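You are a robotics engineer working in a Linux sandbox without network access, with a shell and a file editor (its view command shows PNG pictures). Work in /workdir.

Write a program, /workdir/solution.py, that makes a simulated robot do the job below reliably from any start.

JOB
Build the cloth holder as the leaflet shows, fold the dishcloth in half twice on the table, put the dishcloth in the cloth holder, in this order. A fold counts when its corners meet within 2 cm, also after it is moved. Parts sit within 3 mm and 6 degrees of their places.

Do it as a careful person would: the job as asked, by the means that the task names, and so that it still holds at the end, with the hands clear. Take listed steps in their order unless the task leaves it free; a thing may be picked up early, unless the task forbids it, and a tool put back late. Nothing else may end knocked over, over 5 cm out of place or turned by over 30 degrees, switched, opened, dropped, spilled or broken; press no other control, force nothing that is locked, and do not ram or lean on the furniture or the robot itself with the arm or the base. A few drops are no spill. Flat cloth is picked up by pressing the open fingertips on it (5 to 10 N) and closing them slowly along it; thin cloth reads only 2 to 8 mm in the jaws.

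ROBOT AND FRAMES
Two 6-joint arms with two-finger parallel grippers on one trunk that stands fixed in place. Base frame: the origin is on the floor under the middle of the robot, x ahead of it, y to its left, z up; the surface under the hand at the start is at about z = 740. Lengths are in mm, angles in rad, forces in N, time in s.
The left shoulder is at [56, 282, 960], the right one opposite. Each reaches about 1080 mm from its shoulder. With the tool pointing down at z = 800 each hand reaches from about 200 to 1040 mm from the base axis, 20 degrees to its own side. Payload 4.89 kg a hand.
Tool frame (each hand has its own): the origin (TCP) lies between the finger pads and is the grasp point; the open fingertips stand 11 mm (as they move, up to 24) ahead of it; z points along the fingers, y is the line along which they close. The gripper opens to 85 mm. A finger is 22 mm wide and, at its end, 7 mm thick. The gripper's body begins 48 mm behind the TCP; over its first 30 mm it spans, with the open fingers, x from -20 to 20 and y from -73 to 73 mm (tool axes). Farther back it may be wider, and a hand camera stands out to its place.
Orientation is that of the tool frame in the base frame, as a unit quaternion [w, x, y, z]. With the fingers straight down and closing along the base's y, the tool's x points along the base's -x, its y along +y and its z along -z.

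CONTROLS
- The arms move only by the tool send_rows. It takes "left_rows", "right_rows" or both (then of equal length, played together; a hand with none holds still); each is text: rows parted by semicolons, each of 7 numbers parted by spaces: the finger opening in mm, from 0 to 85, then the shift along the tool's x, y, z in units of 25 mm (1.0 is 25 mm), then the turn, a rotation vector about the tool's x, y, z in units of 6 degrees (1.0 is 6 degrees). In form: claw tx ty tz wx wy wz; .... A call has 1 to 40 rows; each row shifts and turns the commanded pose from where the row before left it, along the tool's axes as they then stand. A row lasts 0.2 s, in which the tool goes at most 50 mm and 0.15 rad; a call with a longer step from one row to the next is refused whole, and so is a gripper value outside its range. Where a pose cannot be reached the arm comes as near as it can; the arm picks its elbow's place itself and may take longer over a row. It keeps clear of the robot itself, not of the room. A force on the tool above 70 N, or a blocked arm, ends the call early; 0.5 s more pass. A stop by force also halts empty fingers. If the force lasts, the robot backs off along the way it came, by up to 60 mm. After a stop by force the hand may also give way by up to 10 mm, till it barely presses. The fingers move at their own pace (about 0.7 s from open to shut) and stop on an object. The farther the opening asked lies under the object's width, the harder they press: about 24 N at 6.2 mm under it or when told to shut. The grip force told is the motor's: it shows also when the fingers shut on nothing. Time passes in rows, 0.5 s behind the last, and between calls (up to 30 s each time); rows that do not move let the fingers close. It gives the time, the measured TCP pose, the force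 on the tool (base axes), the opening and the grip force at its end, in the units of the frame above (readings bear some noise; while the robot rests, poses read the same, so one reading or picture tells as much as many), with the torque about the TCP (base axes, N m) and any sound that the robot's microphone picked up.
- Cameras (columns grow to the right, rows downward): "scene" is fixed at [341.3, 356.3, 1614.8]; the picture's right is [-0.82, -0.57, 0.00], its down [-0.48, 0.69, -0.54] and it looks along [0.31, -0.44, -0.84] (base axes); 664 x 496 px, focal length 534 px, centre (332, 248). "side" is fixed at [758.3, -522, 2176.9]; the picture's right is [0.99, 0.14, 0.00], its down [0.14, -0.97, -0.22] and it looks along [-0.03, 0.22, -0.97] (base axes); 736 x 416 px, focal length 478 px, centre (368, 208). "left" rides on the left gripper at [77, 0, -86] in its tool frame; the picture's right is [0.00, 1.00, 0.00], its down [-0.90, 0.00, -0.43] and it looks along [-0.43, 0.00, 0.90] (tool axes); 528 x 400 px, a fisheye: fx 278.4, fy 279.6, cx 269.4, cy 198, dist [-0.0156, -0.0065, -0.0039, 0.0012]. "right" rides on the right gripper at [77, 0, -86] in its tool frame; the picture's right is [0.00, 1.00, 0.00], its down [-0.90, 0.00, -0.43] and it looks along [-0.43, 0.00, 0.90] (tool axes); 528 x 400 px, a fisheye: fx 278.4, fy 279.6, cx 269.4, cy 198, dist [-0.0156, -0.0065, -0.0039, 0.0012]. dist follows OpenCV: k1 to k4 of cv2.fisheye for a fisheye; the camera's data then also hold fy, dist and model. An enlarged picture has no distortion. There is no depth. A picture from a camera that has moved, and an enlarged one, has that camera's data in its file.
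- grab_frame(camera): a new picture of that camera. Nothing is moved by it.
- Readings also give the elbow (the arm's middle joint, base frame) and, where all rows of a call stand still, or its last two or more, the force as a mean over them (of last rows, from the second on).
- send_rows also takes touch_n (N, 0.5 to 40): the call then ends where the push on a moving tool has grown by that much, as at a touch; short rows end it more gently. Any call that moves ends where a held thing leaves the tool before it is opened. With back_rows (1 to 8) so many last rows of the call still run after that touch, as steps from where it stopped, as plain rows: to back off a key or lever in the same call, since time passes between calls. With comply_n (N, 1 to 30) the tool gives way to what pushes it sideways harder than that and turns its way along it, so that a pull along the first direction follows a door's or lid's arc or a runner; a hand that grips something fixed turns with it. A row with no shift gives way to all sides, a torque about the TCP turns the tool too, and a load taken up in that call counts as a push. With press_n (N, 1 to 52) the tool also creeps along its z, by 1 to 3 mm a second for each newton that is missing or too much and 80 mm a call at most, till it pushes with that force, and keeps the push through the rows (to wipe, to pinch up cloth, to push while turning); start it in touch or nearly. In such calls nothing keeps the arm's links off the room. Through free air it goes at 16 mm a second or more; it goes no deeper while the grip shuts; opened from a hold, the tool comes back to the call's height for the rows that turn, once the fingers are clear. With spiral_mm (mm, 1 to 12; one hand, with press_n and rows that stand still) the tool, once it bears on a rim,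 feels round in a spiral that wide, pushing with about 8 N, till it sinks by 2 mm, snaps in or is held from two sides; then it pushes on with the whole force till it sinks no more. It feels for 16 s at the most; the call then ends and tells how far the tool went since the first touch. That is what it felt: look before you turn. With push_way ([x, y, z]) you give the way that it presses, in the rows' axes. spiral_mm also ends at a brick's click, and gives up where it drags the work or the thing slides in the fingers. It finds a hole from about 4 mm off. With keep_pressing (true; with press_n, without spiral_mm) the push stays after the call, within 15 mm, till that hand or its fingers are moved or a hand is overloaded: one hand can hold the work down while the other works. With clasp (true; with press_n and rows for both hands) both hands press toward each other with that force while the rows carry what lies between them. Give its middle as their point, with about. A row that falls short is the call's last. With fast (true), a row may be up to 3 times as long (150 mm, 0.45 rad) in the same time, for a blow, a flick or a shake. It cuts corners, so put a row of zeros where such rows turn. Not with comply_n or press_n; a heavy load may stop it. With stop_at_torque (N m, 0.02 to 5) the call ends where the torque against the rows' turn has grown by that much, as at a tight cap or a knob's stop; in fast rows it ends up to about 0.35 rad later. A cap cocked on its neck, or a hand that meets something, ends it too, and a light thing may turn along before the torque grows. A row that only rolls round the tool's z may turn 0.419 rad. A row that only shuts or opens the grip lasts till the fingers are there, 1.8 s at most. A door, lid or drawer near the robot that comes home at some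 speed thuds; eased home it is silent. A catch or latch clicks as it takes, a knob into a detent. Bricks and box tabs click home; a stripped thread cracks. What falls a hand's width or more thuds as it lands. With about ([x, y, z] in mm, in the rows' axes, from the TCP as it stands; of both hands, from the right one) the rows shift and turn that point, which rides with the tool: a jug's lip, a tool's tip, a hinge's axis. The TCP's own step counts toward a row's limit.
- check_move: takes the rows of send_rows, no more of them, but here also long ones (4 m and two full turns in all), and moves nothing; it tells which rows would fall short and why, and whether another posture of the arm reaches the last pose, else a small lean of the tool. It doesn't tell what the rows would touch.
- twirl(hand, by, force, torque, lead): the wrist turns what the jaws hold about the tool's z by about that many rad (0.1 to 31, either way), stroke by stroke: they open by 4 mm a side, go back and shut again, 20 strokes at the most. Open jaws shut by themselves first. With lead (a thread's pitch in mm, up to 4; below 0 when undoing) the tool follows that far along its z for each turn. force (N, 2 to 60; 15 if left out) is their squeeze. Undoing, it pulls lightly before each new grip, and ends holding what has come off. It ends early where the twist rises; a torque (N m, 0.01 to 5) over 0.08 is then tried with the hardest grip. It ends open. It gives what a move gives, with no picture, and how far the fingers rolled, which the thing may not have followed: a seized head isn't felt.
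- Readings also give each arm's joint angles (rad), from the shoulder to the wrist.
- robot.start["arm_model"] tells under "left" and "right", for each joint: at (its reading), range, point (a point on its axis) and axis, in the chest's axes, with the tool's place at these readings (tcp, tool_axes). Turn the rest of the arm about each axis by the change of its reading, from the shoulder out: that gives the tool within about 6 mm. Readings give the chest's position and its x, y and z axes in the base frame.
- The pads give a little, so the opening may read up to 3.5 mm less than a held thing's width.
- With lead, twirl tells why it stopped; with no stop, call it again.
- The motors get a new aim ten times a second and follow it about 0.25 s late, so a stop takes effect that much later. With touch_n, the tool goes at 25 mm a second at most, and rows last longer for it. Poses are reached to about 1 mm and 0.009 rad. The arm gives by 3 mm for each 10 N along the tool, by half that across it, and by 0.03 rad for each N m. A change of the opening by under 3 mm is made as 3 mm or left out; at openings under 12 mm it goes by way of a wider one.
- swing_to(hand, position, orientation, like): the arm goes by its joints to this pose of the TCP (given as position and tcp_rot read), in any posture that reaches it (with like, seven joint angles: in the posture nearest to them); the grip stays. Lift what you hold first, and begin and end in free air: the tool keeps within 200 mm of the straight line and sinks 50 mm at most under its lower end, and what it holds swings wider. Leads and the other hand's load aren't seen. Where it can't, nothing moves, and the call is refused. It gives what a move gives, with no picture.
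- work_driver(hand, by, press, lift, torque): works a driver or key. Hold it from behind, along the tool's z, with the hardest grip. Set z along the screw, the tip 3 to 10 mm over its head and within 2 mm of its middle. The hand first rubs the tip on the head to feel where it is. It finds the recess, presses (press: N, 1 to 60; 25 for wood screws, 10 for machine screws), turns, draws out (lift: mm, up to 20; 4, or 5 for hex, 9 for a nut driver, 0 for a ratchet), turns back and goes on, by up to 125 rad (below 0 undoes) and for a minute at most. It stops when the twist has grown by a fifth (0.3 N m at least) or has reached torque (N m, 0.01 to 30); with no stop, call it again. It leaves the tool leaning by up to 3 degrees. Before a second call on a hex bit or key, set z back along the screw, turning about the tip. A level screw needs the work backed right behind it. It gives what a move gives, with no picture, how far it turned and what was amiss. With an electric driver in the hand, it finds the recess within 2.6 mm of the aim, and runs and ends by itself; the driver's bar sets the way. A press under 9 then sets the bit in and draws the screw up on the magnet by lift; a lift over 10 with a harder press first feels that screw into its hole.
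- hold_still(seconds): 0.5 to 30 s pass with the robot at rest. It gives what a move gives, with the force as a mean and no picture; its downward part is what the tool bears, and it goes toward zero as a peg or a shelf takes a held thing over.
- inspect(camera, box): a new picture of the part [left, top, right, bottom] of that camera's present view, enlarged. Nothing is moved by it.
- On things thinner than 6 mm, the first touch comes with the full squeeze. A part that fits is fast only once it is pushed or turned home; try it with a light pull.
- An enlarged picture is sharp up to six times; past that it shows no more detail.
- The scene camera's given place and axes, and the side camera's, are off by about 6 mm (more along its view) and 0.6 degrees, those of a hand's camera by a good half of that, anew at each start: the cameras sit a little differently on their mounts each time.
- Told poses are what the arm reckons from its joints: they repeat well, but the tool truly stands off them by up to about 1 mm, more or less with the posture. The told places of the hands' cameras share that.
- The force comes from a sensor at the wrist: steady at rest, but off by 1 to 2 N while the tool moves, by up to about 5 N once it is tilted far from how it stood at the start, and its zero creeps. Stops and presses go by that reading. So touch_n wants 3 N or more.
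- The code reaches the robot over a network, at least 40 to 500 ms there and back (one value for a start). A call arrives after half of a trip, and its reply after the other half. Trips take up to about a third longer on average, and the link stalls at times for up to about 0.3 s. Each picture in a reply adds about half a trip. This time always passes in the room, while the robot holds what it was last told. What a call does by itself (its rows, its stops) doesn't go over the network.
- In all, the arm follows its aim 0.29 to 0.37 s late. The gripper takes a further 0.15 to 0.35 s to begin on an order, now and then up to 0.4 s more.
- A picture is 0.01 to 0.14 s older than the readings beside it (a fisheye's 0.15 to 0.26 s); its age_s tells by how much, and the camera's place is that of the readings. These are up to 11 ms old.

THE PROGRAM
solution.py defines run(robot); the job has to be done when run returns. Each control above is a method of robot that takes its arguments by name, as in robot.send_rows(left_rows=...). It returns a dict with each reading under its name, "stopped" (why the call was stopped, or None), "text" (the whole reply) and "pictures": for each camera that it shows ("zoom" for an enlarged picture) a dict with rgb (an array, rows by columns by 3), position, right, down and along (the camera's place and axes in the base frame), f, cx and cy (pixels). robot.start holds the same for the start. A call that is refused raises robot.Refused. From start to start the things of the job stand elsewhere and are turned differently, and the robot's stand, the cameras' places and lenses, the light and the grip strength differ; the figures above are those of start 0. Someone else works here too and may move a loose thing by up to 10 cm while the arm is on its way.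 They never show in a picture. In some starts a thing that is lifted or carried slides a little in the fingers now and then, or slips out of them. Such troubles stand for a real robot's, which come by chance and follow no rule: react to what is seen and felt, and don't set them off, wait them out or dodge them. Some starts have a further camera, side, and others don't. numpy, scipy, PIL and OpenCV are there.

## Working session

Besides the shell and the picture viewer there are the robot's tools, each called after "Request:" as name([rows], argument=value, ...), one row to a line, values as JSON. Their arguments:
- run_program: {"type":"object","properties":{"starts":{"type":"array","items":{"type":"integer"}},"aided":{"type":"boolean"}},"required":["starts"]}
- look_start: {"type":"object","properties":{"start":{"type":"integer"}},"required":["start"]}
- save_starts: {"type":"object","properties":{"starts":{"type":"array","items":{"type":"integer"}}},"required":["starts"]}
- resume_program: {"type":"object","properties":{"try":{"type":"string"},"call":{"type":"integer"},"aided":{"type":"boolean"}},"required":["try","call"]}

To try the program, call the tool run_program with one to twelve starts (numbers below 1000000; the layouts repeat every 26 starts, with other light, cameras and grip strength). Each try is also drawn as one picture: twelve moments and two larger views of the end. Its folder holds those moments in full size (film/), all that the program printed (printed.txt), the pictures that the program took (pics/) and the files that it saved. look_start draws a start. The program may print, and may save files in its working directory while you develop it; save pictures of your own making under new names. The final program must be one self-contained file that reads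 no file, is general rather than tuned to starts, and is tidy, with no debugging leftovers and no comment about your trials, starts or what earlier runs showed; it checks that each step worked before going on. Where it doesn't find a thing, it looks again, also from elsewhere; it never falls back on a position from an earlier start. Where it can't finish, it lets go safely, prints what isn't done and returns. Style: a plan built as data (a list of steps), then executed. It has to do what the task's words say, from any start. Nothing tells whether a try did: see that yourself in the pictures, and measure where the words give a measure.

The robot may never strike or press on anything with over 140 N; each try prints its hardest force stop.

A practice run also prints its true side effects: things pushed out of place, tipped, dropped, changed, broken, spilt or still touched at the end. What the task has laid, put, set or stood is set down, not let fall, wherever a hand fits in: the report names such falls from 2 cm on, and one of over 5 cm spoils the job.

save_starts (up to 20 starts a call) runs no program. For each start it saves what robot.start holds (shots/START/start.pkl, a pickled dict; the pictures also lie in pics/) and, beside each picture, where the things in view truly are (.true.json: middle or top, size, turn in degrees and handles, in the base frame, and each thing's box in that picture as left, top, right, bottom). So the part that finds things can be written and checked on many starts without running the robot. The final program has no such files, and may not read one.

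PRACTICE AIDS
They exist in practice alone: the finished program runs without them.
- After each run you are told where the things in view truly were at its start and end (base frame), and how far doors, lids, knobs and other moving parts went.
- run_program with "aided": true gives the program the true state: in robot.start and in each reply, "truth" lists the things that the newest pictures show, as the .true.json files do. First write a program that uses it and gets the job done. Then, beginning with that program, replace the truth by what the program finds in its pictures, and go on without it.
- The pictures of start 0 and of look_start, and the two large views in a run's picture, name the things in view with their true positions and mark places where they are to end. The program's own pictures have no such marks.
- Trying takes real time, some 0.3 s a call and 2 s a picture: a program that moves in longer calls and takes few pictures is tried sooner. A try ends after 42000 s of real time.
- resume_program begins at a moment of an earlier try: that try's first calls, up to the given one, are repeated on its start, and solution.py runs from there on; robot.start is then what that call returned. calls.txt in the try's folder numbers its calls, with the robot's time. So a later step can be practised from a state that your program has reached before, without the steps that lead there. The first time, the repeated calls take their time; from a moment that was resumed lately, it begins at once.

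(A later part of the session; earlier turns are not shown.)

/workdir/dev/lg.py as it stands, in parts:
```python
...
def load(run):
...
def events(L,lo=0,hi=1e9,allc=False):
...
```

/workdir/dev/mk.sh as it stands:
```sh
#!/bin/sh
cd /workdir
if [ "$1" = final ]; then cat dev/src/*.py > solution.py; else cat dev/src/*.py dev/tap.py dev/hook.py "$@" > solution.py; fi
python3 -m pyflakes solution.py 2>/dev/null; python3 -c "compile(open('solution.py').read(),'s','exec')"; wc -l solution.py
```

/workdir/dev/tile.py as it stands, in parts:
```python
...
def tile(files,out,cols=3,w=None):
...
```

Request:
run_program(starts=[1000,1001,1002,1003,1004,1005,1006,1007,1008,1009,1010,1011], aided=true)

```text
start 1000: the program ran to its end; ended at 714 s after 322 calls; force stops 0; side effects: none; picture: runs/057_start1000/film.png
truly, at the start (base frame, mm): cloth holder middle [681.0, 98.0, 754.0], turned -103.0 degrees; corner post middle [605.0, -355.0, 784.0], turned -90.0 degrees; corner post middle [665.0, -355.0, 784.0], turned -90.0 degrees; corner post middle [725.0, -355.0, 784.0], turned -90.0 degrees; corner post middle [785.0, -355.0, 784.0], turned -90.0 degrees; holder rail middle [667.0, -594.0, 752.0], turned 110.0 degrees; holder rail middle [695.0, -470.0, 757.0], turned -90.0 degrees; holder rail middle [695.0, -415.0, 757.0], turned -90.0 degrees; dishcloth middle [706.0, -130.0, 747.0], its own corners [[556.0, 19.0, 781.0], [549.0, -272.0, 745.0], [853.0, -280.0, 743.0], [839.0, 22.0, 743.0]], 100% lying open; table top [895.0, -140.0, 740.0], turned 90.0 degrees; cloth holder top [681.0, 98.0, 754.0], turned -103.0 degrees; rail board middle [695.0, -440.0, 750.0], turned -90.0 degrees
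truly, at the end (base frame, mm): cloth holder middle [652.0, 191.0, 754.0], turned -88.0 degrees; corner post middle [752.0, 298.0, 788.0], turned -90.0 degrees; corner post middle [545.0, 292.0, 788.0], turned -90.0 degrees; corner post middle [760.0, 90.0, 788.0], turned -90.0 degrees; corner post middle [552.0, 84.0, 788.0], turned -90.0 degrees; holder rail middle [619.0, -9.0, 753.0], turned 38.0 degrees; holder rail middle [648.0, 295.0, 801.0], turned -88.0 degrees; holder rail middle [686.0, -46.0, 752.0], turned -92.0 degrees; dishcloth middle [707.0, -128.0, 743.0], its own corners [[555.0, 30.0, 743.0], [549.0, -270.0, 745.0], [852.0, -280.0, 743.0], [854.0, 21.0, 743.0]], 100% lying open; table top [895.0, -140.0, 740.0], turned 90.0 degrees; cloth holder top [652.0, 191.0, 754.0], turned -88.0 degrees; rail board middle [695.0, -440.0, 750.0], turned -90.0 degrees
put on the left rail: a move was stopped in row 4 (left hand): the held thing left the tool; the commanded pose is now the measured one
put on the right rail: the rail is no longer where it was seen
put on the right rail: the rail was moved
put on the right rail: the rail was moved
put on the right rail: the rail was moved
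put on the right rail: a move was stopped in row 5 (left hand): the held thing left the tool; the commanded pose is now the measured one
put on the right rail: the rail was moved
put on the right rail: the rail was moved
put on the right rail: the rail was moved
Not done: put on the right rail; put on the back rail; fold the dishcloth in half; turn its end to the front; fold it in half again; turn its corners to the front right; lay it into the holder; take the hands clear
wall 880

start 1001: the program ran to its end; ended at 771 s after 345 calls; force stops 0; side effects: none; picture: runs/057_start1001/film.png
truly, at the start (base frame, mm): cloth holder middle [835.0, 134.0, 754.0], turned -100.0 degrees; corner post middle [705.0, -305.0, 784.0], turned -90.0 degrees; corner post middle [765.0, -305.0, 784.0], turned -90.0 degrees; corner post middle [825.0, -305.0, 784.0], turned -90.0 degrees; corner post middle [885.0, -305.0, 784.0], turned -90.0 degrees; holder rail middle [783.0, -560.0, 747.0], turned 80.0 degrees; holder rail middle [728.0, -423.0, 757.0], turned -100.0 degrees; holder rail middle [795.0, -365.0, 757.0], turned -90.0 degrees; dishcloth middle [806.0, -80.0, 748.0], its own corners [[669.0, 80.0, 743.0], [649.0, -222.0, 745.0], [953.0, -230.0, 743.0], [953.0, 61.0, 756.0]], 100% lying open; table top [995.0, -90.0, 740.0], turned 90.0 degrees; cloth holder top [835.0, 134.0, 754.0], turned -100.0 degrees; rail board middle [795.0, -390.0, 750.0], turned -90.0 degrees; red t-shirt middle [895.0, 616.0, 742.0], its own corners (two of the hem, then the upper outer ends) [[728.0, 385.0, 742.0], [1061.0, 385.0, 742.0], [1147.0, 731.0, 743.0], [643.0, 731.0, 743.0]], the middle of its top edge [895.0, 819.0, 742.0], 100% lying open
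truly, at the end (base frame, mm): cloth holder middle [741.0, 226.0, 754.0], turned -91.0 degrees; corner post middle [847.0, 328.0, 788.0], turned -90.0 degrees; corner post middle [639.0, 332.0, 788.0], turned -90.0 degrees; corner post middle [842.0, 120.0, 788.0], turned -90.0 degrees; corner post middle [635.0, 124.0, 788.0], turned -91.0 degrees; holder rail middle [844.0, 224.0, 815.0], turned -1.0 degrees; holder rail middle [738.0, 122.0, 801.0], turned -91.0 degrees; holder rail middle [743.0, 330.0, 801.0], turned -91.0 degrees; dishcloth middle [738.0, 221.0, 771.0], its own corners [[656.0, 175.0, 757.0], [663.0, 165.0, 774.0], [648.0, 167.0, 766.0], [650.0, 172.0, 762.0]], 25% lying open; table top [995.0, -90.0, 740.0], turned 90.0 degrees; cloth holder top [741.0, 226.0, 754.0], turned -91.0 degrees
calibrate the right camera: the views of the base do not agree
wall 1238

start 1002: the program ran to its end; ended at 726 s after 323 calls; force stops 0; side effects: none; picture: runs/057_start1002/film.png
truly, at the start (base frame, mm): cloth holder middle [607.0, 98.0, 754.0], turned -84.0 degrees; corner post middle [555.0, -405.0, 784.0], turned -90.0 degrees; corner post middle [615.0, -405.0, 784.0], turned -90.0 degrees; corner post middle [675.0, -405.0, 784.0], turned -90.0 degrees; corner post middle [735.0, -405.0, 784.0], turned -90.0 degrees; holder rail middle [635.0, -653.0, 752.0], turned -114.0 degrees; holder rail middle [645.0, -520.0, 757.0], turned -90.0 degrees; holder rail middle [645.0, -465.0, 757.0], turned -90.0 degrees; dishcloth middle [655.0, -179.0, 743.0], its own corners [[502.0, -25.0, 757.0], [497.0, -321.0, 745.0], [800.0, -332.0, 743.0], [803.0, -30.0, 743.0]], 100% lying open; table top [845.0, -190.0,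 740.0], turned 90.0 degrees; cloth holder top [607.0, 98.0, 754.0], turned -84.0 degrees; rail board middle [645.0, -490.0, 750.0], turned -90.0 degrees
truly, at the end (base frame, mm): cloth holder middle [608.0, 142.0, 754.0], turned -89.0 degrees; corner post middle [710.0, 248.0, 788.0], turned -90.0 degrees; corner post middle [502.0, 245.0, 788.0], turned -91.0 degrees; corner post middle [714.0, 40.0, 788.0], turned -90.0 degrees; corner post middle [505.0, 36.0, 788.0], turned -91.0 degrees; holder rail middle [712.0, 144.0, 815.0], turned -179.0 degrees; holder rail middle [610.0, 38.0, 801.0], turned -89.0 degrees; holder rail middle [606.0, 246.0, 801.0], turned -89.0 degrees; dishcloth middle [609.0, 131.0, 771.0], its own corners [[523.0, 85.0, 757.0], [533.0, 75.0, 774.0], [519.0, 79.0, 767.0], [523.0, 85.0, 762.0]], 26% lying open; table top [845.0, -190.0, 740.0], turned 90.0 degrees; cloth holder top [608.0, 142.0, 754.0], turned -89.0 degrees; rail board middle [645.0, -490.0, 750.0], turned -90.0 degrees; red t-shirt middle [744.0, 518.0, 742.0], its own corners (two of the hem, then the upper outer ends) [[577.0, 291.0, 742.0], [905.0, 284.0, 742.0], [997.0, 631.0, 742.0], [493.0, 631.0, 742.0]], the middle of its top edge [745.0, 719.0, 742.0], 100% lying open
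wall 1303

start 1003: the program ran to its end; ended at 873 s after 338 calls; force stops 0; side effects: none; picture: runs/057_start1003/film.png
truly, at the start (base frame, mm): cloth holder middle [780.0, 251.0, 754.0], turned -94.0 degrees; corner post middle [655.0, -305.0, 784.0], turned -90.0 degrees; corner post middle [715.0, -305.0, 784.0], turned -90.0 degrees; corner post middle [775.0, -305.0, 784.0], turned -90.0 degrees; corner post middle [835.0, -305.0, 784.0], turned -90.0 degrees; holder rail middle [688.0, -530.0, 747.0], turned -99.0 degrees; holder rail middle [745.0, -420.0, 757.0], turned -90.0 degrees; holder rail middle [779.0, -357.0, 757.0], turned -97.0 degrees; dishcloth middle [756.0, -81.0, 743.0], its own corners [[601.0, 78.0, 743.0], [598.0, -224.0, 745.0], [902.0, -233.0, 743.0], [904.0, 69.0, 743.0]], 100% lying open; table top [945.0, -90.0, 740.0], turned 90.0 degrees; cloth holder top [780.0, 251.0, 754.0], turned -94.0 degrees; rail board middle [745.0, -390.0, 750.0], turned -90.0 degrees
truly, at the end (base frame, mm): cloth holder middle [699.0, 237.0, 754.0], turned -89.0 degrees; corner post middle [801.0, 343.0, 788.0], turned -90.0 degrees; corner post middle [593.0, 340.0, 788.0], turned -91.0 degrees; corner post middle [804.0, 135.0, 788.0], turned -90.0 degrees; corner post middle [596.0, 132.0, 788.0], turned -90.0 degrees; holder rail middle [802.0, 238.0, 815.0], turned -179.0 degrees; holder rail middle [700.0, 133.0, 801.0], turned -89.0 degrees; holder rail middle [697.0, 342.0, 801.0], turned -89.0 degrees; dishcloth middle [697.0, 230.0, 771.0], its own corners [[618.0, 187.0, 757.0], [625.0, 173.0, 772.0], [609.0, 176.0, 762.0], [611.0, 180.0, 759.0]], 26% lying open; table top [945.0, -90.0, 740.0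], turned 90.0 degrees; cloth holder top [699.0, 237.0, 754.0], turned -89.0 degrees
put on the back rail: the rail was moved
wall 1311

start 1004: the program ran to its end; ended at 692 s after 289 calls; force stops 0; side effects: none; picture: runs/057_start1004/film.png
truly, at the start (base frame, mm): cloth holder middle [649.0, 183.0, 754.0], turned -103.0 degrees; corner post middle [555.0, -355.0, 784.0], turned -90.0 degrees; corner post middle [615.0, -355.0, 784.0], turned -90.0 degrees; corner post middle [675.0, -355.0, 784.0], turned -90.0 degrees; corner post middle [735.0, -355.0, 784.0], turned -90.0 degrees; holder rail middle [604.0, -611.0, 754.0], turned -11.0 degrees; holder rail middle [591.0, -457.0, 757.0], turned 89.0 degrees; holder rail middle [645.0, -415.0, 757.0], turned -90.0 degrees; dishcloth middle [656.0, -131.0, 743.0], its own corners [[501.0, 27.0, 743.0], [498.0, -275.0, 745.0], [802.0, -283.0, 743.0], [804.0, 19.0, 743.0]], 100% lying open; table top [845.0, -140.0, 740.0], turned 90.0 degrees; cloth holder top [649.0, 183.0, 754.0], turned -103.0 degrees; rail board middle [645.0, -440.0, 750.0], turned -90.0 degrees; red t-shirt middle [745.0, 566.0, 742.0], its own corners (two of the hem, then the upper outer ends) [[578.0, 335.0, 742.0], [911.0, 335.0, 742.0], [997.0, 681.0, 743.0], [493.0, 681.0, 743.0]], the middle of its top edge [745.0, 769.0, 742.0], 100% lying open; cloth holder leaflet middle [1001.0, -161.0, 873.0], turned -78.0 degrees
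truly, at the end (base frame, mm): cloth holder middle [607.0, 191.0, 754.0], turned -92.0 degrees; corner post middle [715.0, 291.0, 788.0], turned -90.0 degrees; corner post middle [507.0, 299.0, 788.0], turned -90.0 degrees; corner post middle [707.0, 83.0, 788.0], turned -90.0 degrees; corner post middle [499.0, 91.0, 788.0], turned -90.0 degrees; holder rail middle [710.0, 187.0, 815.0], turned -2.0 degrees; holder rail middle [603.0, 87.0, 801.0], turned 88.0 degrees; holder rail middle [611.0, 294.0, 801.0], turned -92.0 degrees; dishcloth middle [603.0, 181.0, 771.0], its own corners [[521.0, 138.0, 757.0], [528.0, 129.0, 773.0], [515.0, 128.0, 765.0], [514.0, 133.0, 761.0]], 26% lying open; table top [845.0, -140.0, 740.0], turned 90.0 degrees; cloth holder top [607.0, 191.0, 754.0], turned -92.0 degrees; rail board middle [645.0, -440.0, 750.0], turned -90.0 degrees; red t-shirt middle [745.0, 566.0, 742.0], its own corners (two of the hem, then the upper outer ends) [[578.0, 335.0, 742.0], [911.0, 335.0, 742.0], [997.0, 681.0, 743.0], [493.0, 681.0, 743.0]], the middle of its top edge [745.0, 769.0, 742.0], 100% lying open
wall 1059

start 1005: the program ran to its end; ended at 844 s after 393 calls; force stops 0; side effects: none; picture: runs/057_start1005/film.png
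truly, at the start (base frame, mm): cloth holder middle [869.0, 203.0, 754.0], turned -94.0 degrees; corner post middle [712.0, -346.0, 784.0], turned -95.0 degrees; corner post middle [772.0, -352.0, 784.0], turned -95.0 degrees; corner post middle [832.0, -357.0, 784.0], turned -95.0 degrees; corner post middle [891.0, -362.0, 784.0], turned -95.0 degrees; holder rail middle [737.0, -608.0, 753.0], turned -140.0 degrees; holder rail middle [792.0, -469.0, 757.0], turned -95.0 degrees; holder rail middle [796.0, -414.0, 757.0], turned -95.0 degrees; dishcloth middle [806.0, -131.0, 743.0], its own corners [[651.0, 27.0, 743.0], [648.0, -275.0, 745.0], [952.0, -283.0, 743.0], [954.0, 19.0, 743.0]], 100% lying open; table top [995.0, -140.0, 740.0], turned 90.0 degrees; cloth holder top [869.0, 203.0, 754.0], turned -94.0 degrees; rail board middle [794.0, -439.0, 750.0], turned -95.0 degrees
truly, at the end (base frame, mm): cloth holder middle [748.0, 190.0, 754.0], turned -89.0 degrees; corner post middle [850.0, 296.0, 788.0], turned -97.0 degrees; corner post middle [646.0, 83.0, 788.0], turned -167.0 degrees; corner post middle [642.0, 291.0, 788.0], turned -95.0 degrees; corner post middle [854.0, 87.0, 788.0], turned -95.0 degrees; holder rail middle [853.0, 192.0, 815.0], turned -179.0 degrees; holder rail middle [751.0, 85.0, 801.0], turned -89.0 degrees; holder rail middle [747.0, 293.0, 801.0], turned -89.0 degrees; dishcloth middle [745.0, 176.0, 770.0], its own corners [[666.0, 122.0, 757.0], [669.0, 122.0, 774.0], [659.0, 117.0, 766.0], [658.0, 124.0, 762.0]], 26% lying open; table top [995.0, -140.0, 740.0], turned 90.0 degrees; cloth holder top [748.0, 190.0, 754.0], turned -89.0 degrees
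set the front left post: a move was stopped in row 9 (left hand): the held thing left the tool; the commanded pose is now the measured one
set the front left post: a move was stopped in row 5 (right hand): the held thing left the tool; the commanded pose is now the measured one
wall 1390

start 1006: the program ran to its end; ended at 957 s after 398 calls; force stops 0; side effects: none; picture: runs/057_start1006/film.png
truly, at the start (base frame, mm): cloth holder middle [639.0, 103.0, 755.0], turned -107.0 degrees; corner post middle [555.0, -405.0, 784.0], turned -90.0 degrees; corner post middle [615.0, -405.0, 784.0], turned -90.0 degrees; corner post middle [675.0, -405.0, 784.0], turned -90.0 degrees; corner post middle [735.0, -405.0, 784.0], turned -90.0 degrees; holder rail middle [634.0, -672.0, 747.0], turned -57.0 degrees; holder rail middle [645.0, -520.0, 757.0], turned -90.0 degrees; holder rail middle [645.0, -465.0, 757.0], turned -90.0 degrees; dishcloth middle [657.0, -180.0, 743.0], its own corners [[506.0, -21.0, 743.0], [499.0, -323.0, 745.0], [801.0, -332.0, 743.0], [804.0, -30.0, 743.0]], 100% lying open; table top [845.0, -190.0, 740.0], turned 90.0 degrees; cloth holder top [639.0, 103.0, 755.0], turned -107.0 degrees; rail board middle [645.0, -490.0, 750.0], turned -90.0 degrees
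truly, at the end (base frame, mm): cloth holder middle [608.0, 143.0, 754.0], turned -90.0 degrees; corner post middle [712.0, 247.0, 788.0], turned -91.0 degrees; corner post middle [504.0, 247.0, 788.0], turned -91.0 degrees; corner post middle [711.0, 38.0, 788.0], turned -73.0 degrees; corner post middle [503.0, 38.0, 788.0], turned -90.0 degrees; holder rail middle [711.0, 143.0, 815.0], turned 180.0 degrees; holder rail middle [607.0, 38.0, 801.0], turned -90.0 degrees; holder rail middle [608.0, 247.0, 801.0], turned 90.0 degrees; dishcloth middle [489.0, -190.0, 752.0], its own corners [[411.0, -252.0, 724.0], [424.0, -263.0, 756.0], [411.0, -257.0, 740.0], [411.0, -251.0, 736.0]], 28% lying open; table top [845.0, -190.0, 740.0], turned 90.0 degrees; cloth holder top [608.0, 143.0, 754.0], turned -90.0 degrees; rail board middle [645.0, -490.0, 750.0], turned -90.0 degrees
put on the left rail: a move was stopped in row 5 (right hand): the held thing left the tool; the commanded pose is now the measured one
put on the left rail: a move was stopped in row 8 (right hand): the held thing left the tool; the commanded pose is now the measured one
put on the left rail: the rail was not gripped
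lay it into the holder: a hand did not reach its place
lay it into the holder: a hand did not reach its place
lay it into the holder: a hand did not reach its place
lay it into the holder: a hand did not reach its place
lay it into the holder: a hand did not reach its place
lay it into the holder: a hand did not reach its place
lay it into the holder: a hand did not reach its place
lay it into the holder: a hand did not reach its place
Not done: lay it into the holder; take the hands clear
wall 1289

start 1007: the program ran to its end; ended at 744 s after 342 calls; force stops 0; side effects: none; picture: runs/057_start1007/film.png
truly, at the start (base frame, mm): cloth holder middle [827.0, 192.0, 754.0], turned -56.0 degrees; corner post middle [687.0, -307.0, 784.0], turned -95.0 degrees; corner post middle [747.0, -313.0, 784.0], turned -95.0 degrees; corner post middle [807.0, -318.0, 784.0], turned -95.0 degrees; corner post middle [867.0, -323.0, 784.0], turned -95.0 degrees; holder rail middle [729.0, -557.0, 753.0], turned -123.0 degrees; holder rail middle [767.0, -430.0, 757.0], turned -95.0 degrees; holder rail middle [647.0, -262.0, 756.0], turned 2.0 degrees; dishcloth middle [805.0, -80.0, 745.0], its own corners [[657.0, 80.0, 743.0], [655.0, -219.0, 759.0], [952.0, -231.0, 743.0], [947.0, 72.0, 743.0]], 100% lying open; table top [995.0, -90.0, 740.0], turned 90.0 degrees; cloth holder top [827.0, 192.0, 754.0], turned -56.0 degrees; rail board middle [770.0, -400.0, 750.0], turned -95.0 degrees
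truly, at the end (base frame, mm): cloth holder middle [751.0, 237.0, 754.0], turned -88.0 degrees; corner post middle [850.0, 345.0, 788.0], turned -96.0 degrees; corner post middle [643.0, 337.0, 788.0], turned -95.0 degrees; corner post middle [859.0, 137.0, 788.0], turned -96.0 degrees; corner post middle [651.0, 129.0, 788.0], turned -96.0 degrees; holder rail middle [854.0, 242.0, 815.0], turned -178.0 degrees; holder rail middle [754.0, 133.0, 801.0], turned -88.0 degrees; holder rail middle [747.0, 341.0, 801.0], turned 92.0 degrees; dishcloth middle [748.0, 228.0, 771.0], its own corners [[667.0, 182.0, 757.0], [676.0, 171.0, 773.0], [662.0, 173.0, 764.0], [660.0, 179.0, 761.0]], 26% lying open; table top [995.0, -90.0, 740.0], turned 90.0 degrees; cloth holder top [751.0, 237.0, 754.0], turned -88.0 degrees
wall 1440

start 1008: the program ran to its end; ended at 574 s after 259 calls; force stops 0; side effects: none; picture: runs/057_start1008/film.png
truly, at the start (base frame, mm): cloth holder middle [634.0, 328.0, 754.0], turned -85.0 degrees; corner post middle [496.0, -204.0, 784.0], turned -93.0 degrees; corner post middle [556.0, -207.0, 784.0], turned -93.0 degrees; corner post middle [616.0, -210.0, 784.0], turned -93.0 degrees; corner post middle [676.0, -212.0, 784.0], turned -93.0 degrees; holder rail middle [563.0, -402.0, 757.0], turned -89.0 degrees; holder rail middle [581.0, -323.0, 757.0], turned -93.0 degrees; holder rail middle [499.0, -269.0, 757.0], turned 94.0 degrees; dishcloth middle [606.0, 19.0, 743.0], its own corners [[451.0, 177.0, 743.0], [448.0, -125.0, 745.0], [752.0, -133.0, 743.0], [754.0, 169.0, 743.0]], 100% lying open; table top [795.0, 10.0, 740.0], turned 90.0 degrees; cloth holder top [634.0, 328.0, 754.0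], turned -85.0 degrees; rail board middle [582.0, -293.0, 750.0], turned -93.0 degrees; cloth holder leaflet middle [894.0, 41.0, 873.0], turned -94.0 degrees; red t-shirt middle [695.0, 716.0, 742.0], its own corners (two of the hem, then the upper outer ends) [[528.0, 485.0, 742.0], [861.0, 485.0, 742.0], [947.0, 831.0, 743.0], [443.0, 831.0, 743.0]], the middle of its top edge [695.0, 919.0, 742.0], 100% lying open
truly, at the end (base frame, mm): cloth holder middle [613.0, 338.0, 754.0], turned -91.0 degrees; corner post middle [719.0, 439.0, 788.0], turned -94.0 degrees; corner post middle [511.0, 445.0, 788.0], turned -92.0 degrees; corner post middle [714.0, 232.0, 788.0], turned -93.0 degrees; corner post middle [506.0, 237.0, 788.0], turned -93.0 degrees; holder rail middle [716.0, 335.0, 815.0], turned 179.0 degrees; holder rail middle [610.0, 234.0, 801.0], turned -91.0 degrees; holder rail middle [615.0, 442.0, 801.0], turned 88.0 degrees; dishcloth middle [608.0, 330.0, 770.0], its own corners [[525.0, 279.0, 757.0], [532.0, 275.0, 774.0], [517.0, 278.0, 767.0], [520.0, 279.0, 762.0]], 27% lying open; table top [795.0, 10.0, 740.0], turned 90.0 degrees; cloth holder top [613.0, 338.0, 754.0], turned -91.0 degrees; red t-shirt middle [695.0, 716.0, 742.0], its own corners (two of the hem, then the upper outer ends) [[528.0, 485.0, 742.0], [861.0, 485.0, 742.0], [947.0, 831.0, 743.0], [443.0, 831.0, 743.0]], the middle of its top edge [695.0, 919.0, 742.0], 100% lying open
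wall 927

start 1009: the program ran to its end; ended at 743 s after 306 calls; force stops 0; side effects: none; picture: runs/057_start1009/film.png
truly, at the start (base frame, mm): cloth holder middle [696.0, 200.0, 754.0], turned -66.0 degrees; corner post middle [605.0, -205.0, 784.0], turned -90.0 degrees; corner post middle [665.0, -205.0, 784.0], turned -90.0 degrees; corner post middle [725.0, -205.0, 784.0], turned -90.0 degrees; corner post middle [785.0, -205.0, 784.0], turned -90.0 degrees; holder rail middle [695.0, -375.0, 757.0], turned -90.0 degrees; holder rail middle [695.0, -320.0, 757.0], turned -90.0 degrees; holder rail middle [543.0, -283.0, 747.0], turned -1.0 degrees; dishcloth middle [706.0, 20.0, 749.0], its own corners [[553.0, 174.0, 748.0], [548.0, -118.0, 745.0], [850.0, -131.0, 743.0], [852.0, 162.0, 779.0]], 100% lying open; table top [895.0, 10.0, 740.0], turned 90.0 degrees; cloth holder top [696.0, 200.0, 754.0], turned -66.0 degrees; rail board middle [695.0, -290.0, 750.0], turned -90.0 degrees
truly, at the end (base frame, mm): cloth holder middle [640.0, 340.0, 754.0], turned -93.0 degrees; corner post middle [749.0, 440.0, 788.0], turned -89.0 degrees; corner post middle [541.0, 449.0, 788.0], turned -89.0 degrees; corner post middle [739.0, 232.0, 788.0], turned -89.0 degrees; corner post middle [531.0, 242.0, 788.0], turned -90.0 degrees; holder rail middle [744.0, 336.0, 815.0], turned 177.0 degrees; holder rail middle [635.0, 237.0, 801.0], turned -93.0 degrees; holder rail middle [645.0, 445.0, 801.0], turned 87.0 degrees; dishcloth middle [642.0, 334.0, 770.0], its own corners [[562.0, 283.0, 757.0], [565.0, 278.0, 774.0], [552.0, 279.0, 767.0], [557.0, 280.0, 762.0]], 26% lying open; table top [895.0, 10.0, 740.0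], turned 90.0 degrees; cloth holder top [640.0, 340.0, 754.0], turned -93.0 degrees; red t-shirt middle [795.0, 716.0, 742.0], its own corners (two of the hem, then the upper outer ends) [[628.0, 485.0, 742.0], [961.0, 485.0, 742.0], [1047.0, 831.0, 743.0], [543.0, 831.0, 743.0]], the middle of its top edge [795.0, 919.0, 742.0], 100% lying open
wall 1279

start 1010: the program ran to its end; ended at 488 s after 261 calls; force stops 0; side effects: none; picture: runs/057_start1010/film.png
truly, at the start (base frame, mm): cloth holder middle [775.0, 301.0, 754.0], turned -87.0 degrees; corner post middle [705.0, -255.0, 784.0], turned -90.0 degrees; corner post middle [765.0, -255.0, 784.0], turned -90.0 degrees; corner post middle [825.0, -255.0, 784.0], turned -90.0 degrees; corner post middle [885.0, -255.0, 784.0], turned -90.0 degrees; holder rail middle [743.0, -509.0, 754.0], turned 173.0 degrees; holder rail middle [795.0, -370.0, 757.0], turned -90.0 degrees; holder rail middle [795.0, -315.0, 757.0], turned -90.0 degrees; dishcloth middle [806.0, -31.0, 743.0], its own corners [[651.0, 127.0, 743.0], [648.0, -175.0, 745.0], [952.0, -183.0, 743.0], [954.0, 119.0, 743.0]], 100% lying open; table top [995.0, -40.0, 740.0], turned 90.0 degrees; cloth holder top [775.0, 301.0, 754.0], turned -87.0 degrees; rail board middle [795.0, -340.0, 750.0], turned -90.0 degrees
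truly, at the end (base frame, mm): cloth holder middle [753.0, 288.0, 754.0], turned -90.0 degrees; corner post middle [857.0, 393.0, 788.0], turned -90.0 degrees; corner post middle [648.0, 392.0, 788.0], turned -91.0 degrees; corner post middle [858.0, 185.0, 788.0], turned -90.0 degrees; corner post middle [649.0, 183.0, 788.0], turned -90.0 degrees; holder rail middle [696.0, -575.0, 747.0], turned 164.0 degrees; holder rail middle [754.0, 184.0, 801.0], turned -90.0 degrees; holder rail middle [753.0, 392.0, 801.0], turned -90.0 degrees; dishcloth middle [806.0, -31.0, 743.0], its own corners [[651.0, 127.0, 743.0], [648.0, -175.0, 745.0], [952.0, -183.0, 743.0], [954.0, 119.0, 743.0]], 100% lying open; table top [995.0, -40.0, 740.0], turned 90.0 degrees; cloth holder top [753.0, 288.0, 754.0], turned -90.0 degrees; rail board middle [795.0, -340.0, 750.0], turned -90.0 degrees
put on the back rail: something is in the way at the rail
put on the back rail: the rail is no longer where it was seen
put on the back rail: the rail is no longer where it was seen
put on the back rail: the rail is no longer where it was seen
put on the back rail: the rail is no longer where it was seen
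put on the back rail: the rail is no longer where it was seen
put on the back rail: the rail was moved
put on the back rail: the rail is no longer where it was seen
Not done: put on the back rail; fold the dishcloth in half; turn its end to the front; fold it in half again; turn its corners to the front right; lay it into the holder; take the hands clear
wall 539

start 1011: the program ran to its end; ended at 810 s after 306 calls; force stops 0; side effects: none; picture: runs/057_start1011/film.png
truly, at the start (base frame, mm): cloth holder middle [680.0, 167.0, 754.0], turned -72.0 degrees; corner post middle [555.0, -255.0, 784.0], turned -90.0 degrees; corner post middle [615.0, -255.0, 784.0], turned -90.0 degrees; corner post middle [675.0, -255.0, 784.0], turned -90.0 degrees; corner post middle [735.0, -255.0, 784.0], turned -90.0 degrees; holder rail middle [584.0, -484.0, 747.0], turned -89.0 degrees; holder rail middle [645.0, -370.0, 757.0], turned -90.0 degrees; holder rail middle [645.0, -315.0, 757.0], turned -90.0 degrees; dishcloth middle [656.0, -30.0, 748.0], its own corners [[508.0, 126.0, 743.0], [498.0, -170.0, 745.0], [800.0, -181.0, 743.0], [799.0, 114.0, 775.0]], 100% lying open; table top [845.0, -40.0, 740.0], turned 90.0 degrees; cloth holder top [680.0, 167.0, 754.0], turned -72.0 degrees; rail board middle [645.0, -340.0, 750.0], turned -90.0 degrees
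truly, at the end (base frame, mm): cloth holder middle [611.0, 284.0, 754.0], turned -92.0 degrees; corner post middle [719.0, 384.0, 788.0], turned -90.0 degrees; corner post middle [511.0, 391.0, 788.0], turned -90.0 degrees; corner post middle [712.0, 176.0, 788.0], turned -90.0 degrees; corner post middle [504.0, 183.0, 788.0], turned -90.0 degrees; holder rail middle [715.0, 281.0, 815.0], turned 178.0 degrees; holder rail middle [608.0, 180.0, 801.0], turned -92.0 degrees; holder rail middle [614.0, 387.0, 801.0], turned -92.0 degrees; dishcloth middle [612.0, 274.0, 770.0], its own corners [[532.0, 236.0, 757.0], [534.0, 222.0, 773.0], [520.0, 226.0, 764.0], [525.0, 226.0, 760.0]], 26% lying open; table top [845.0, -40.0, 740.0], turned 90.0 degrees; cloth holder top [611.0, 284.0, 754.0], turned -92.0 degrees; red t-shirt middle [745.0, 666.0, 742.0], its own corners (two of the hem, then the upper outer ends) [[578.0, 435.0, 742.0], [911.0, 435.0, 742.0], [997.0, 781.0, 743.0], [493.0, 781.0, 743.0]], the middle of its top edge [745.0, 869.0, 742.0], 100% lying open
wall 1413
```

```bash
cd /workdir/dev; cat lg.py; cat res.py; cat tile.py; python3 - <<'E'
from lg import *
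L=load('/workdir/runs/057_start1010')
for e in L:
    if e.get('tag')=='put on the back rail' or (e['name']=='note' and e['n']>170):
        if e['name']=='note' and e['tag']=='fit':
            d=e['data']
            if d['kind']=='rail_edges': print('   fit',e['n'],d['by'],d['pos'],np.degrees(np.arctan2(d['axes'][1,0],d['axes'][0,0])).round(),np.degrees(np.arcsin(d['axes'][2,0])).round(1),round(d['sup'],2))
        elif e['name']!='note':
            r=e['reply']
            if e['name']=='inspect': print(e['n'],e['name'],e['args'],[ (t['centre'],t.get('turn')) for t in r.get('truth',[]) if t['name']=='holder rail' and t['centre'][1]<0])
E
```

```text
import pickle,glob,cv2,numpy as np,sys,os
from scipy.spatial.transform import Rotation
np.set_printoptions(precision=1, suppress=True, linewidth=220)
def load(run):
    if not os.path.isdir(run): run=sorted(glob.glob(f'/workdir/runs/*{run}'))[-1]
    out=[]
    with open(run+'/log.pkl','rb') as f:
        while True:
            try: e=pickle.load(f)
            except EOFError: break
            e['run']=run; out.append(e)
    F=sorted((f for f in glob.glob(run+'/pics/*.png') if not os.path.basename(f).startswith('000_')),key=lambda f:int(os.path.basename(f).split('_')[0]))
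    P=[e for e in out if e['name'] in('inspect','grab_frame')]
    for e,f in zip(P[::-1],F[::-1]): e['file']=f
    return out
def pic(e,cam=None):
    P=e['reply']['pictures']; cam=cam or next(iter(P))
    return dict(P[cam],rgb=cv2.imread(e.get('file') or f"{e['run']}/pics/000_{cam}.png")[...,::-1].copy())
def pics(L,tag=None,cam=None): return [e for e in L if e['name'] in('inspect','grab_frame') and (tag is None or e['tag']==tag) and (cam is None or e['args']['camera']==cam)]
def true(e,name): return [t for t in e['reply'].get('truth') or [] if t['name']==name and 'centre' in t]
def pose(e,h):
    r=e['reply']; w,x,y,z=r[h+'_tcp_rot']; return np.array(r[h+'_position']),Rotation.from_quat([x,y,z,w]).as_matrix()
def extra(r): return {k:v for k,v in r.items() if not k.startswith(('left_','right_','chest','left joints','right joints','stopped in','stops so far')) and k not in('text','truth','pictures','time_s','arm_model') and v is not None}
def events(L,lo=0,hi=1e9,allc=False):
    last={}
    for e in L:
        if e['name']=='note': continue
        r=e['reply']; ch=[]
        for t in r.get('truth') or []:
            if 'centre' not in t: continue
            k=(t['name'],tuple(t['centre']),t.get('yaw'),t.get('tilt'))
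            if k not in last and e['n']>0: ch.append(f"{t['name'].split()[-1]}{[int(v) for v in t['centre']]} y{t.get('yaw')} t{t.get('tilt')}")
            last[k]=1
        if lo<=e['n']<=hi and (ch or allc or r.get('stopped')):
            hs=[h for h in('left','right') if h+'_rows' in e['args']]
            s=' '.join(f"{h[0]}{np.array(r[h+'_position'])} w{r[h+'_width']} F{np.array(r[h+'_wrist_force'])}" for h in hs if h+'_position' in r)
            x=extra(r) if e['name']=='send_rows' else ''
            print(e['n'],e['tag'][:18],e['name'][:4],r.get('time_s'),s,'|',*ch,str(x)[:260] if x else '')
if __name__=='__main__':
    a=sys.argv; events(load(a[1]),int(a[2]) if len(a)>2 else 0,int(a[3]) if len(a)>3 else 1e9,len(a)>4)
import sys,subprocess; sys.path.insert(0,'/workdir/dev')
from lg import *
L=load(sys.argv[1]); step=sys.argv[2]
for i,e in enumerate(L):
    if e['name']=='note' and e['tag']=='state' and next(x for x in L[i:] if x['name']!='note')['tag'].startswith(step): break
else: raise SystemExit('no step')
s=L[0]['reply']; s={k:v for k,v in s.items() if k not in('truth','text')}
open('/workdir/dev/shim.py','w').write(f'''
_S=_pk.loads({e['data']!r}); _START=_pk.loads({pickle.dumps(s)!r})
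PLAN[:]=PLAN[[p[0].startswith({step!r}) for p in PLAN].index(True):]
_Bench=Bench
def Bench(robot):
    for p in _START['pictures'].values(): p['rgb']=np.zeros((400,528,3))
    robot.start=_START; b=_Bench(robot); a=b.arms; a.reading=robot.hold_still(seconds=0.5)
    b.edge,b.board,b.filled,b.railed=_S['edge'],_S['board'],_S['filled'],_S['railed']
    b.base=base_part(*_S['base']); b.cloth=Sheet(_S['cloth'],0); b.cloth.open_side=_S.get('open',0); a.mount,a.white,a.claw=_S['mount'],_S['white'],_S['claw']
    b.home=base_goal(b)
    vars(b).update(_S['extra'])
    if _S.get('home'): b.home=base_part(*_S['home'])
    return b
''')
subprocess.run(['/workdir/dev/mk.sh','dev/shim.py',*sys.argv[3:]])
print('resume',os.path.basename(e['run']),'call',e['n'])
import sys,cv2,numpy as np,os
def tile(files,out,cols=3,w=None):
    ims=[cv2.imread(f) if isinstance(f,str) else f for f in files]
    if w: ims=[cv2.resize(i,(w,int(i.shape[0]*w/i.shape[1])),interpolation=cv2.INTER_AREA) for i in ims]
    H=max(i.shape[0] for i in ims);W=max(i.shape[1] for i in ims)
    rows=(len(ims)+cols-1)//cols
    o=np.zeros((rows*H,cols*W,3),np.uint8)
    for k,i in enumerate(ims):
        i=i.copy()
        if isinstance(files[k],str): cv2.putText(i,os.path.basename(files[k])[:-4],(3,14),0,.45,(0,255,255),1)
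        o[k//cols*H:k//cols*H+i.shape[0],k%cols*W:k%cols*W+i.shape[1]]=i
    cv2.imwrite(out,o)
if __name__=='__main__':
    tile(sys.argv[4:],sys.argv[1],int(sys.argv[2]),int(sys.argv[3]))
   fit 171 sight_held_rail [753.5 391.4 851.7] 0.0 -2.2 1.0
   fit 176 rail_sits [752.1 391.6 806.6] 0.0 0.0 0.64
   fit 178 rail_sits [753.3 184.9 809. ] -0.0 0.0 0.1
   fit 180 best_fit [ 793.6 -370.2  762.1] 0.0 2.3 0.78
   fit 180 best_fit [ 751.3 -445.3  757.5] 83.0 7.7 0.39
   fit 182 pick_rail [ 794.3 -370.   763.6] 0.0 2.2 0.84
   fit 192 rail_sits [752.6 185.1 808.1] -0.0 0.0 0.09
   fit 194 best_fit [783.1  38.9 759.6] 1.0 0.5 0.88
   fit 196 pick_rail [783.6  39.6 758.4] 1.0 0.6 0.94
   fit 200 sight_held_rail [752.5 184.8 846.8] 1.0 -2.0 1.0
   fit 205 rail_sits [754.6 183.7 808.2] 1.0 0.0 0.57
207 inspect {'camera': 'left', 'box': [139, 0, 398, 238]} [([743.0, -509.0, 754.0], None)]
   fit 207 rail_sits [856.5 292.4 819.5] -90.0 0.0 0.27
209 inspect {'camera': 'right', 'box': [153, 0, 383, 222]} [([743.0, -509.0, 754.0], None)]
   fit 209 best_fit [ 743.2 -511.3  759.8] 83.0 4.5 0.84
211 inspect {'camera': 'right', 'box': [141, 0, 397, 252]} [([703.0, -563.0, 752.0], None)]
   fit 211 pick_rail [ 741.5 -512.   758.1] 83.0 4.5 0.94
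217 inspect {'camera': 'left', 'box': [140, 0, 399, 236]} [([696.0, -575.0, 747.0], None)]
   fit 217 rail_sits [856.1 292.3 819.7] -89.0 0.0 0.28
219 inspect {'camera': 'right', 'box': [144, 0, 393, 232]} [([696.0, -575.0, 747.0], None)]
   fit 219 best_fit [ 714.8 -514.5  746.4] 74.0 -1.3 0.4
221 inspect {'camera': 'right', 'box': [155, 0, 385, 222]} [([696.0, -575.0, 747.0], None)]
   fit 221 best_fit [ 703.8 -550.6  740.4] 74.0 -0.4 0.5
223 inspect {'camera': 'left', 'box': [140, 0, 398, 236]} [([696.0, -575.0, 747.0], None)]
   fit 223 rail_sits [856.3 292.4 819.8] -90.0 0.0 0.28
225 inspect {'camera': 'right', 'box': [144, 0, 393, 232]} [([696.0, -575.0, 747.0], None)]
   fit 225 best_fit [ 714.7 -516.3  749.4] 74.0 1.2 0.41
227 inspect {'camera': 'right', 'box': [154, 0, 384, 222]} [([696.0, -575.0, 747.0], None)]
   fit 227 best_fit [ 703.5 -554.9  757.9] 74.0 0.1 0.57
229 inspect {'camera': 'left', 'box': [139, 0, 397, 237]} [([696.0, -575.0, 747.0], None)]
   fit 229 rail_sits [856.5 292.4 819.1] -90.0 0.0 0.29
231 inspect {'camera': 'right', 'box': [144, 0, 393, 231]} [([696.0, -575.0, 747.0], None)]
   fit 231 best_fit [ 714.9 -513.7  749.1] 74.0 0.7 0.39
233 inspect {'camera': 'right', 'box': [154, 0, 383, 221]} [([696.0, -575.0, 747.0], None)]
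   fit 233 best_fit [ 704.3 -550.   739.6] 74.0 -0.8 0.48
235 inspect {'camera': 'left', 'box': [140, 0, 398, 235]} [([696.0, -575.0, 747.0], None)]
   fit 235 rail_sits [856.2 292.  820.4] -89.0 0.0 0.28
237 inspect {'camera': 'right', 'box': [144, 0, 393, 232]} [([696.0, -575.0, 747.0], None)]
   fit 237 best_fit [ 714.7 -516.   748.8] 74.0 0.7 0.41
239 inspect {'camera': 'right', 'box': [154, 0, 383, 221]} [([696.0, -575.0, 747.0], None)]
   fit 239 best_fit [ 704.3 -549.8  742.1] 74.0 -0.1 0.49
241 inspect {'camera': 'left', 'box': [138, 0, 397, 235]} [([696.0, -575.0, 747.0], None)]
   fit 241 rail_sits [856.2 292.2 819.3] -90.0 0.0 0.31
243 inspect {'camera': 'right', 'box': [145, 0, 395, 232]} [([696.0, -575.0, 747.0], None)]
   fit 243 best_fit [ 714.9 -514.1  750. ] 74.0 -0.8 0.41
245 inspect {'camera': 'right', 'box': [154, 0, 383, 219]} [([696.0, -575.0, 747.0], None)]
   fit 245 best_fit [ 704.  -550.7  739.9] 74.0 0.3 0.49
247 inspect {'camera': 'left', 'box': [140, 0, 398, 236]} [([696.0, -575.0, 747.0], None)]
   fit 247 rail_sits [856.2 292.5 819.5] -90.0 0.0 0.3
249 inspect {'camera': 'right', 'box': [143, 0, 393, 232]} [([696.0, -575.0, 747.0], None)]
   fit 249 best_fit [ 715.  -514.9  744.7] 74.0 -1.3 0.38
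251 inspect {'camera': 'right', 'box': [154, 0, 383, 222]} [([696.0, -575.0, 747.0], None)]
   fit 251 best_fit [ 707.9 -536.1  737.1] 74.0 1.2 0.39
253 inspect {'camera': 'right', 'box': [139, 0, 399, 256]} [([696.0, -575.0, 747.0], None)]
   fit 253 pick_rail [ 707.7 -535.4  737.7] 74.0 1.2 0.23
256 inspect {'camera': 'left', 'box': [139, 0, 397, 238]} [([696.0, -575.0, 747.0], None)]
   fit 256 rail_sits [856.6 292.3 819.3] -90.0 0.0 0.28
258 inspect {'camera': 'right', 'box': [144, 0, 394, 232]} [([696.0, -575.0, 747.0], None)]
   fit 258 best_fit [ 713.  -525.4  725. ] 75.0 3.7 0.35
260 inspect {'camera': 'right', 'box': [154, 0, 383, 220]} [([696.0, -575.0, 747.0], None)]
   fit 260 best_fit [ 704.  -549.5  742.1] 74.0 0.2 0.56
```

```bash
cd /workdir/dev; python3 - <<'E'
from lg import *
from tile import tile
L=load('/workdir/runs/057_start1010')
F={e['n']:e['file'] for e in L if 'file' in e}
tile([F[n] for n in (209,211,219,221,253)],'/tmp/a.png',3,450)
events(L,207,217,True)
E
```

```text
207 put on the back ra insp None  | 
208 put on the back ra send 406.0 r[ 749.7 -456.8 1001.6] w32.0 F[ 0.1 -0.4  0.2] | 
209 put on the back ra insp None  | 
210 put on the back ra send 408.8 r[ 741.1 -531.3  808. ] w32.0 F[-0.1  0.2  0.5] | rail[711, -555, 752] y167.0 t3 
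211 put on the back ra insp None  | rail[703, -563, 752] y164.0 t3 
212 put on the back ra send 411.3 r[ 739.4 -531.9  777.6] w32.0 F[0.  0.3 1.6] | rail[696, -575, 747] y164.0 t0 {'stopped': "stopped in row 8 (right hand): the force on the tool changed by as much as was asked; the commanded pose now lies on the row's line, as far along as the tool got"}
213 put on the back ra send 412.3 r[ 739.5 -531.9  777.6] w32.0 F[-0.4  0.2  1.7] | {'stopped': "stopped in row 2 (right hand): the force on the tool changed by as much as was asked; the commanded pose now lies on the row's line, as far along as the tool got"}
214 put on the back ra send 413.4 r[ 739.6 -531.9  777.7] w32.0 F[-0.2  0.3  2.3] | {'stopped': "stopped in row 2 (right hand): the force on the tool changed by as much as was asked; the commanded pose now lies on the row's line, as far along as the tool got"}
215 put on the back ra send 415.4 r[ 739.4 -531.7  889.2] w32.0 F[ 0.  -0.3  0.2] | 
216 put on the back ra send 416.9 l[ 784.2  288.5 1045. ] w32.0 F[-0.2  0.   0.3] | 
217 put on the back ra insp None  | 
```

View /tmp/a.png

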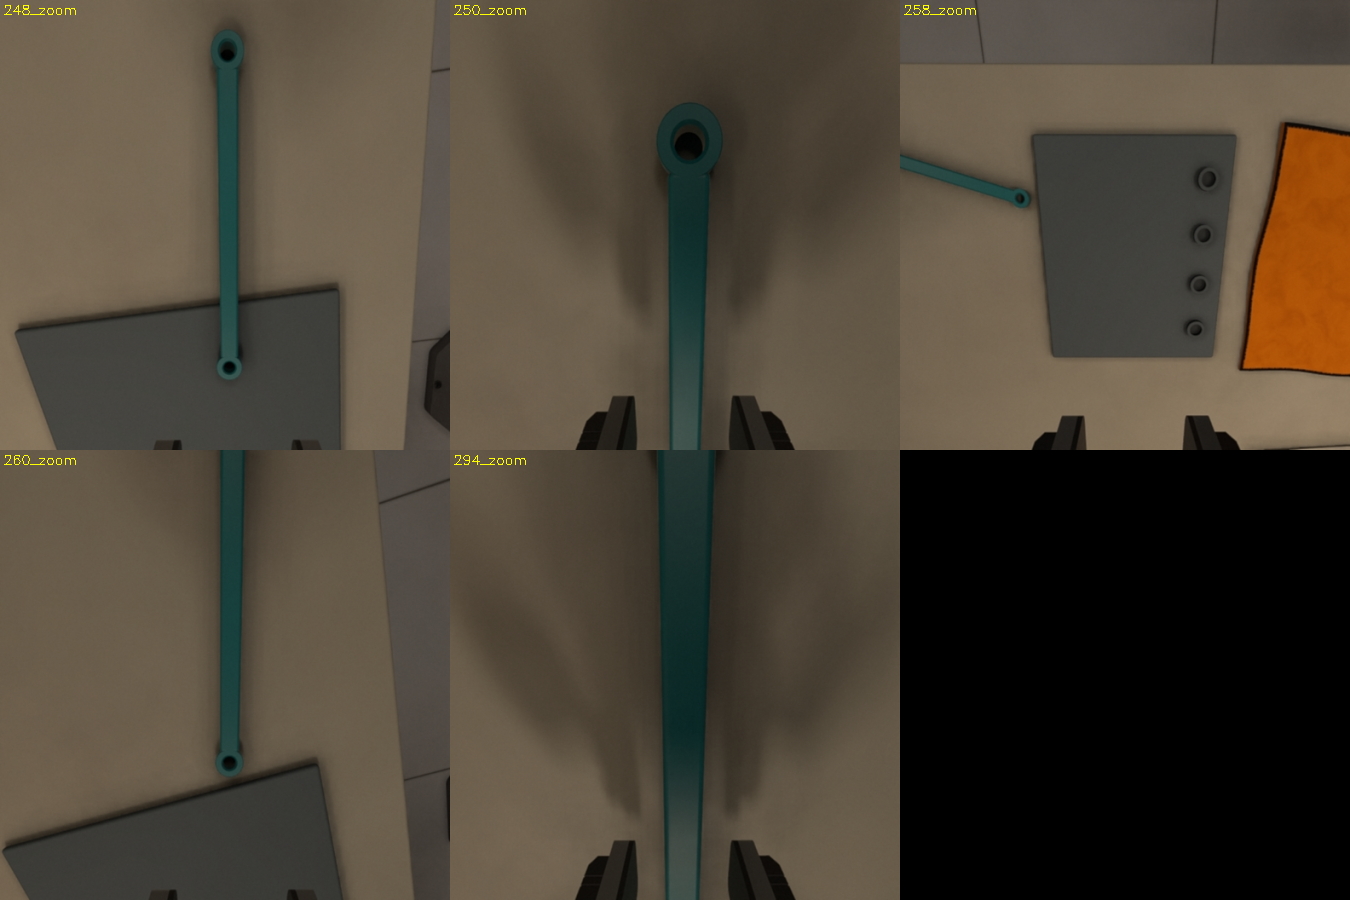

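```bash
cd /workdir/dev; cat > rl.py <<'E'
from lg import *
L=load(sys.argv[1]); lo,hi=int(sys.argv[2]),int(sys.argv[3])
for e in L:
    if lo<=e['n']<=hi:
        if e['name']=='note' and e['tag']=='fit':
            d=e['data']
            if d['kind']=='rail_edges' and d['by']!='rail_sits': print('   fit',e['n'],d['by'],d['pos'],np.degrees(np.arctan2(d['axes'][1,0],d['axes'][0,0])).round(),np.degrees(np.arcsin(d['axes'][2,0])).round(1),round(d['sup'],2))
        elif e['name']=='inspect' and e['args']['camera']: print(e['n'],e['tag'][10:],e['args']['camera'],[ ([int(v) for v in t['centre']],t.get('yaw'),t.get('tilt')) for t in e['reply'].get('truth',[]) if t['name']=='holder rail' and t['centre'][2]<790])
E
python3 rl.py 057_start1000 200 270
```

```text
201  right rail left [([667, -595, 752], 109.0, 7), ([688, -45, 752], -90.0, 0)]
203  right rail right [([667, -595, 752], 109.0, 7), ([688, -45, 752], -90.0, 0)]
   fit 203 best_fit [ 666.3 -596.   757.3] 20.0 5.1 0.83
205  right rail right [([598, -628, 747], 108.0, 0), ([688, -45, 752], -90.0, 0)]
   fit 205 pick_rail [ 662.3 -598.8  756.1] 20.0 5.1 0.46
215  right rail left [([614, -46, 766], 90.0, 0), ([685, -46, 752], -90.0, 0)]
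217  right rail left [([614, -46, 766], 90.0, 0), ([685, -46, 752], -90.0, 0)]
   fit 217 best_fit [655.4 -46.2 766.1] 0.0 -3.5 0.46
219  right rail left [([614, -46, 766], 90.0, 0), ([685, -46, 752], -90.0, 0)]
221  right rail right [([614, -46, 766], 90.0, 0), ([685, -46, 752], -90.0, 0)]
224  right rail right [([614, -46, 766], 90.0, 0), ([685, -46, 752], -90.0, 0)]
   fit 224 best_fit [622.6 -45.6 745.5] 1.0 5.2 0.52
228  right rail left [([614, -46, 766], 90.0, 0), ([685, -46, 752], -90.0, 0)]
   fit 228 best_fit [630.2 -46.  761.6] -0.0 -8.4 0.51
230  right rail left [([614, -46, 766], 90.0, 0), ([685, -46, 752], -90.0, 0)]
   fit 230 pick_rail [632.  -46.6 760.9] -0.0 -8.5 0.22
233  right rail left [([614, -46, 766], 90.0, 0), ([685, -46, 752], -90.0, 0)]
235  right rail right [([614, -46, 766], 90.0, 0), ([685, -46, 752], -90.0, 0)]
238  right rail right [([614, -46, 766], 90.0, 0), ([685, -46, 752], -90.0, 0)]
   fit 238 best_fit [626.2 -45.4 746.4] 1.0 -2.5 0.49
242  right rail left [([614, -46, 766], 90.0, 0), ([685, -46, 752], -90.0, 0)]
   fit 242 best_fit [629.9 -46.  760.4] 0.0 -7.8 0.54
244  right rail left [([614, -46, 766], 90.0, 0), ([685, -46, 752], -90.0, 0)]
   fit 244 pick_rail [632.7 -46.5 759.8] -0.0 -7.8 0.22
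247  right rail left [([614, -46, 766], 90.0, 0), ([685, -46, 752], -90.0, 0)]
249  right rail right [([614, -46, 766], 90.0, 0), ([685, -46, 752], -90.0, 0)]
252  right rail right [([614, -46, 766], 90.0, 0), ([685, -46, 752], -90.0, 0)]
   fit 252 best_fit [625.6 -45.6 744.1] 1.0 -2.2 0.54
255  right rail left [([614, -46, 766], 90.0, 0), ([685, -46, 752], -90.0, 0)]
   fit 255 best_fit [630.1 -46.2 761.3] 0.0 -8.2 0.56
257  right rail left [([614, -46, 766], 90.0, 0), ([685, -46, 752], -90.0, 0)]
   fit 257 pick_rail [631.1 -47.  760.8] -1.0 -8.2 0.25
260  right rail left [([614, -46, 766], 90.0, 0), ([685, -46, 752], -90.0, 0)]
262  right rail right [([614, -46, 766], 90.0, 0), ([685, -46, 752], -90.0, 0)]
265  right rail right [([614, -46, 766], 90.0, 0), ([685, -46, 752], -90.0, 0)]
   fit 265 best_fit [615.4 -46.6 773.2] 1.0 1.8 0.81
268  right rail left [([614, -46, 766], 90.0, 0), ([685, -46, 752], -90.0, 0)]
   fit 268 best_fit [630.2 -46.  763. ] 0.0 -9.1 0.55
270  right rail left [([614, -46, 766], 90.0, 0), ([685, -46, 752], -90.0, 0)]
   fit 270 pick_rail [630.1 -45.9 762.6] -0.0 -9.1 0.33
```

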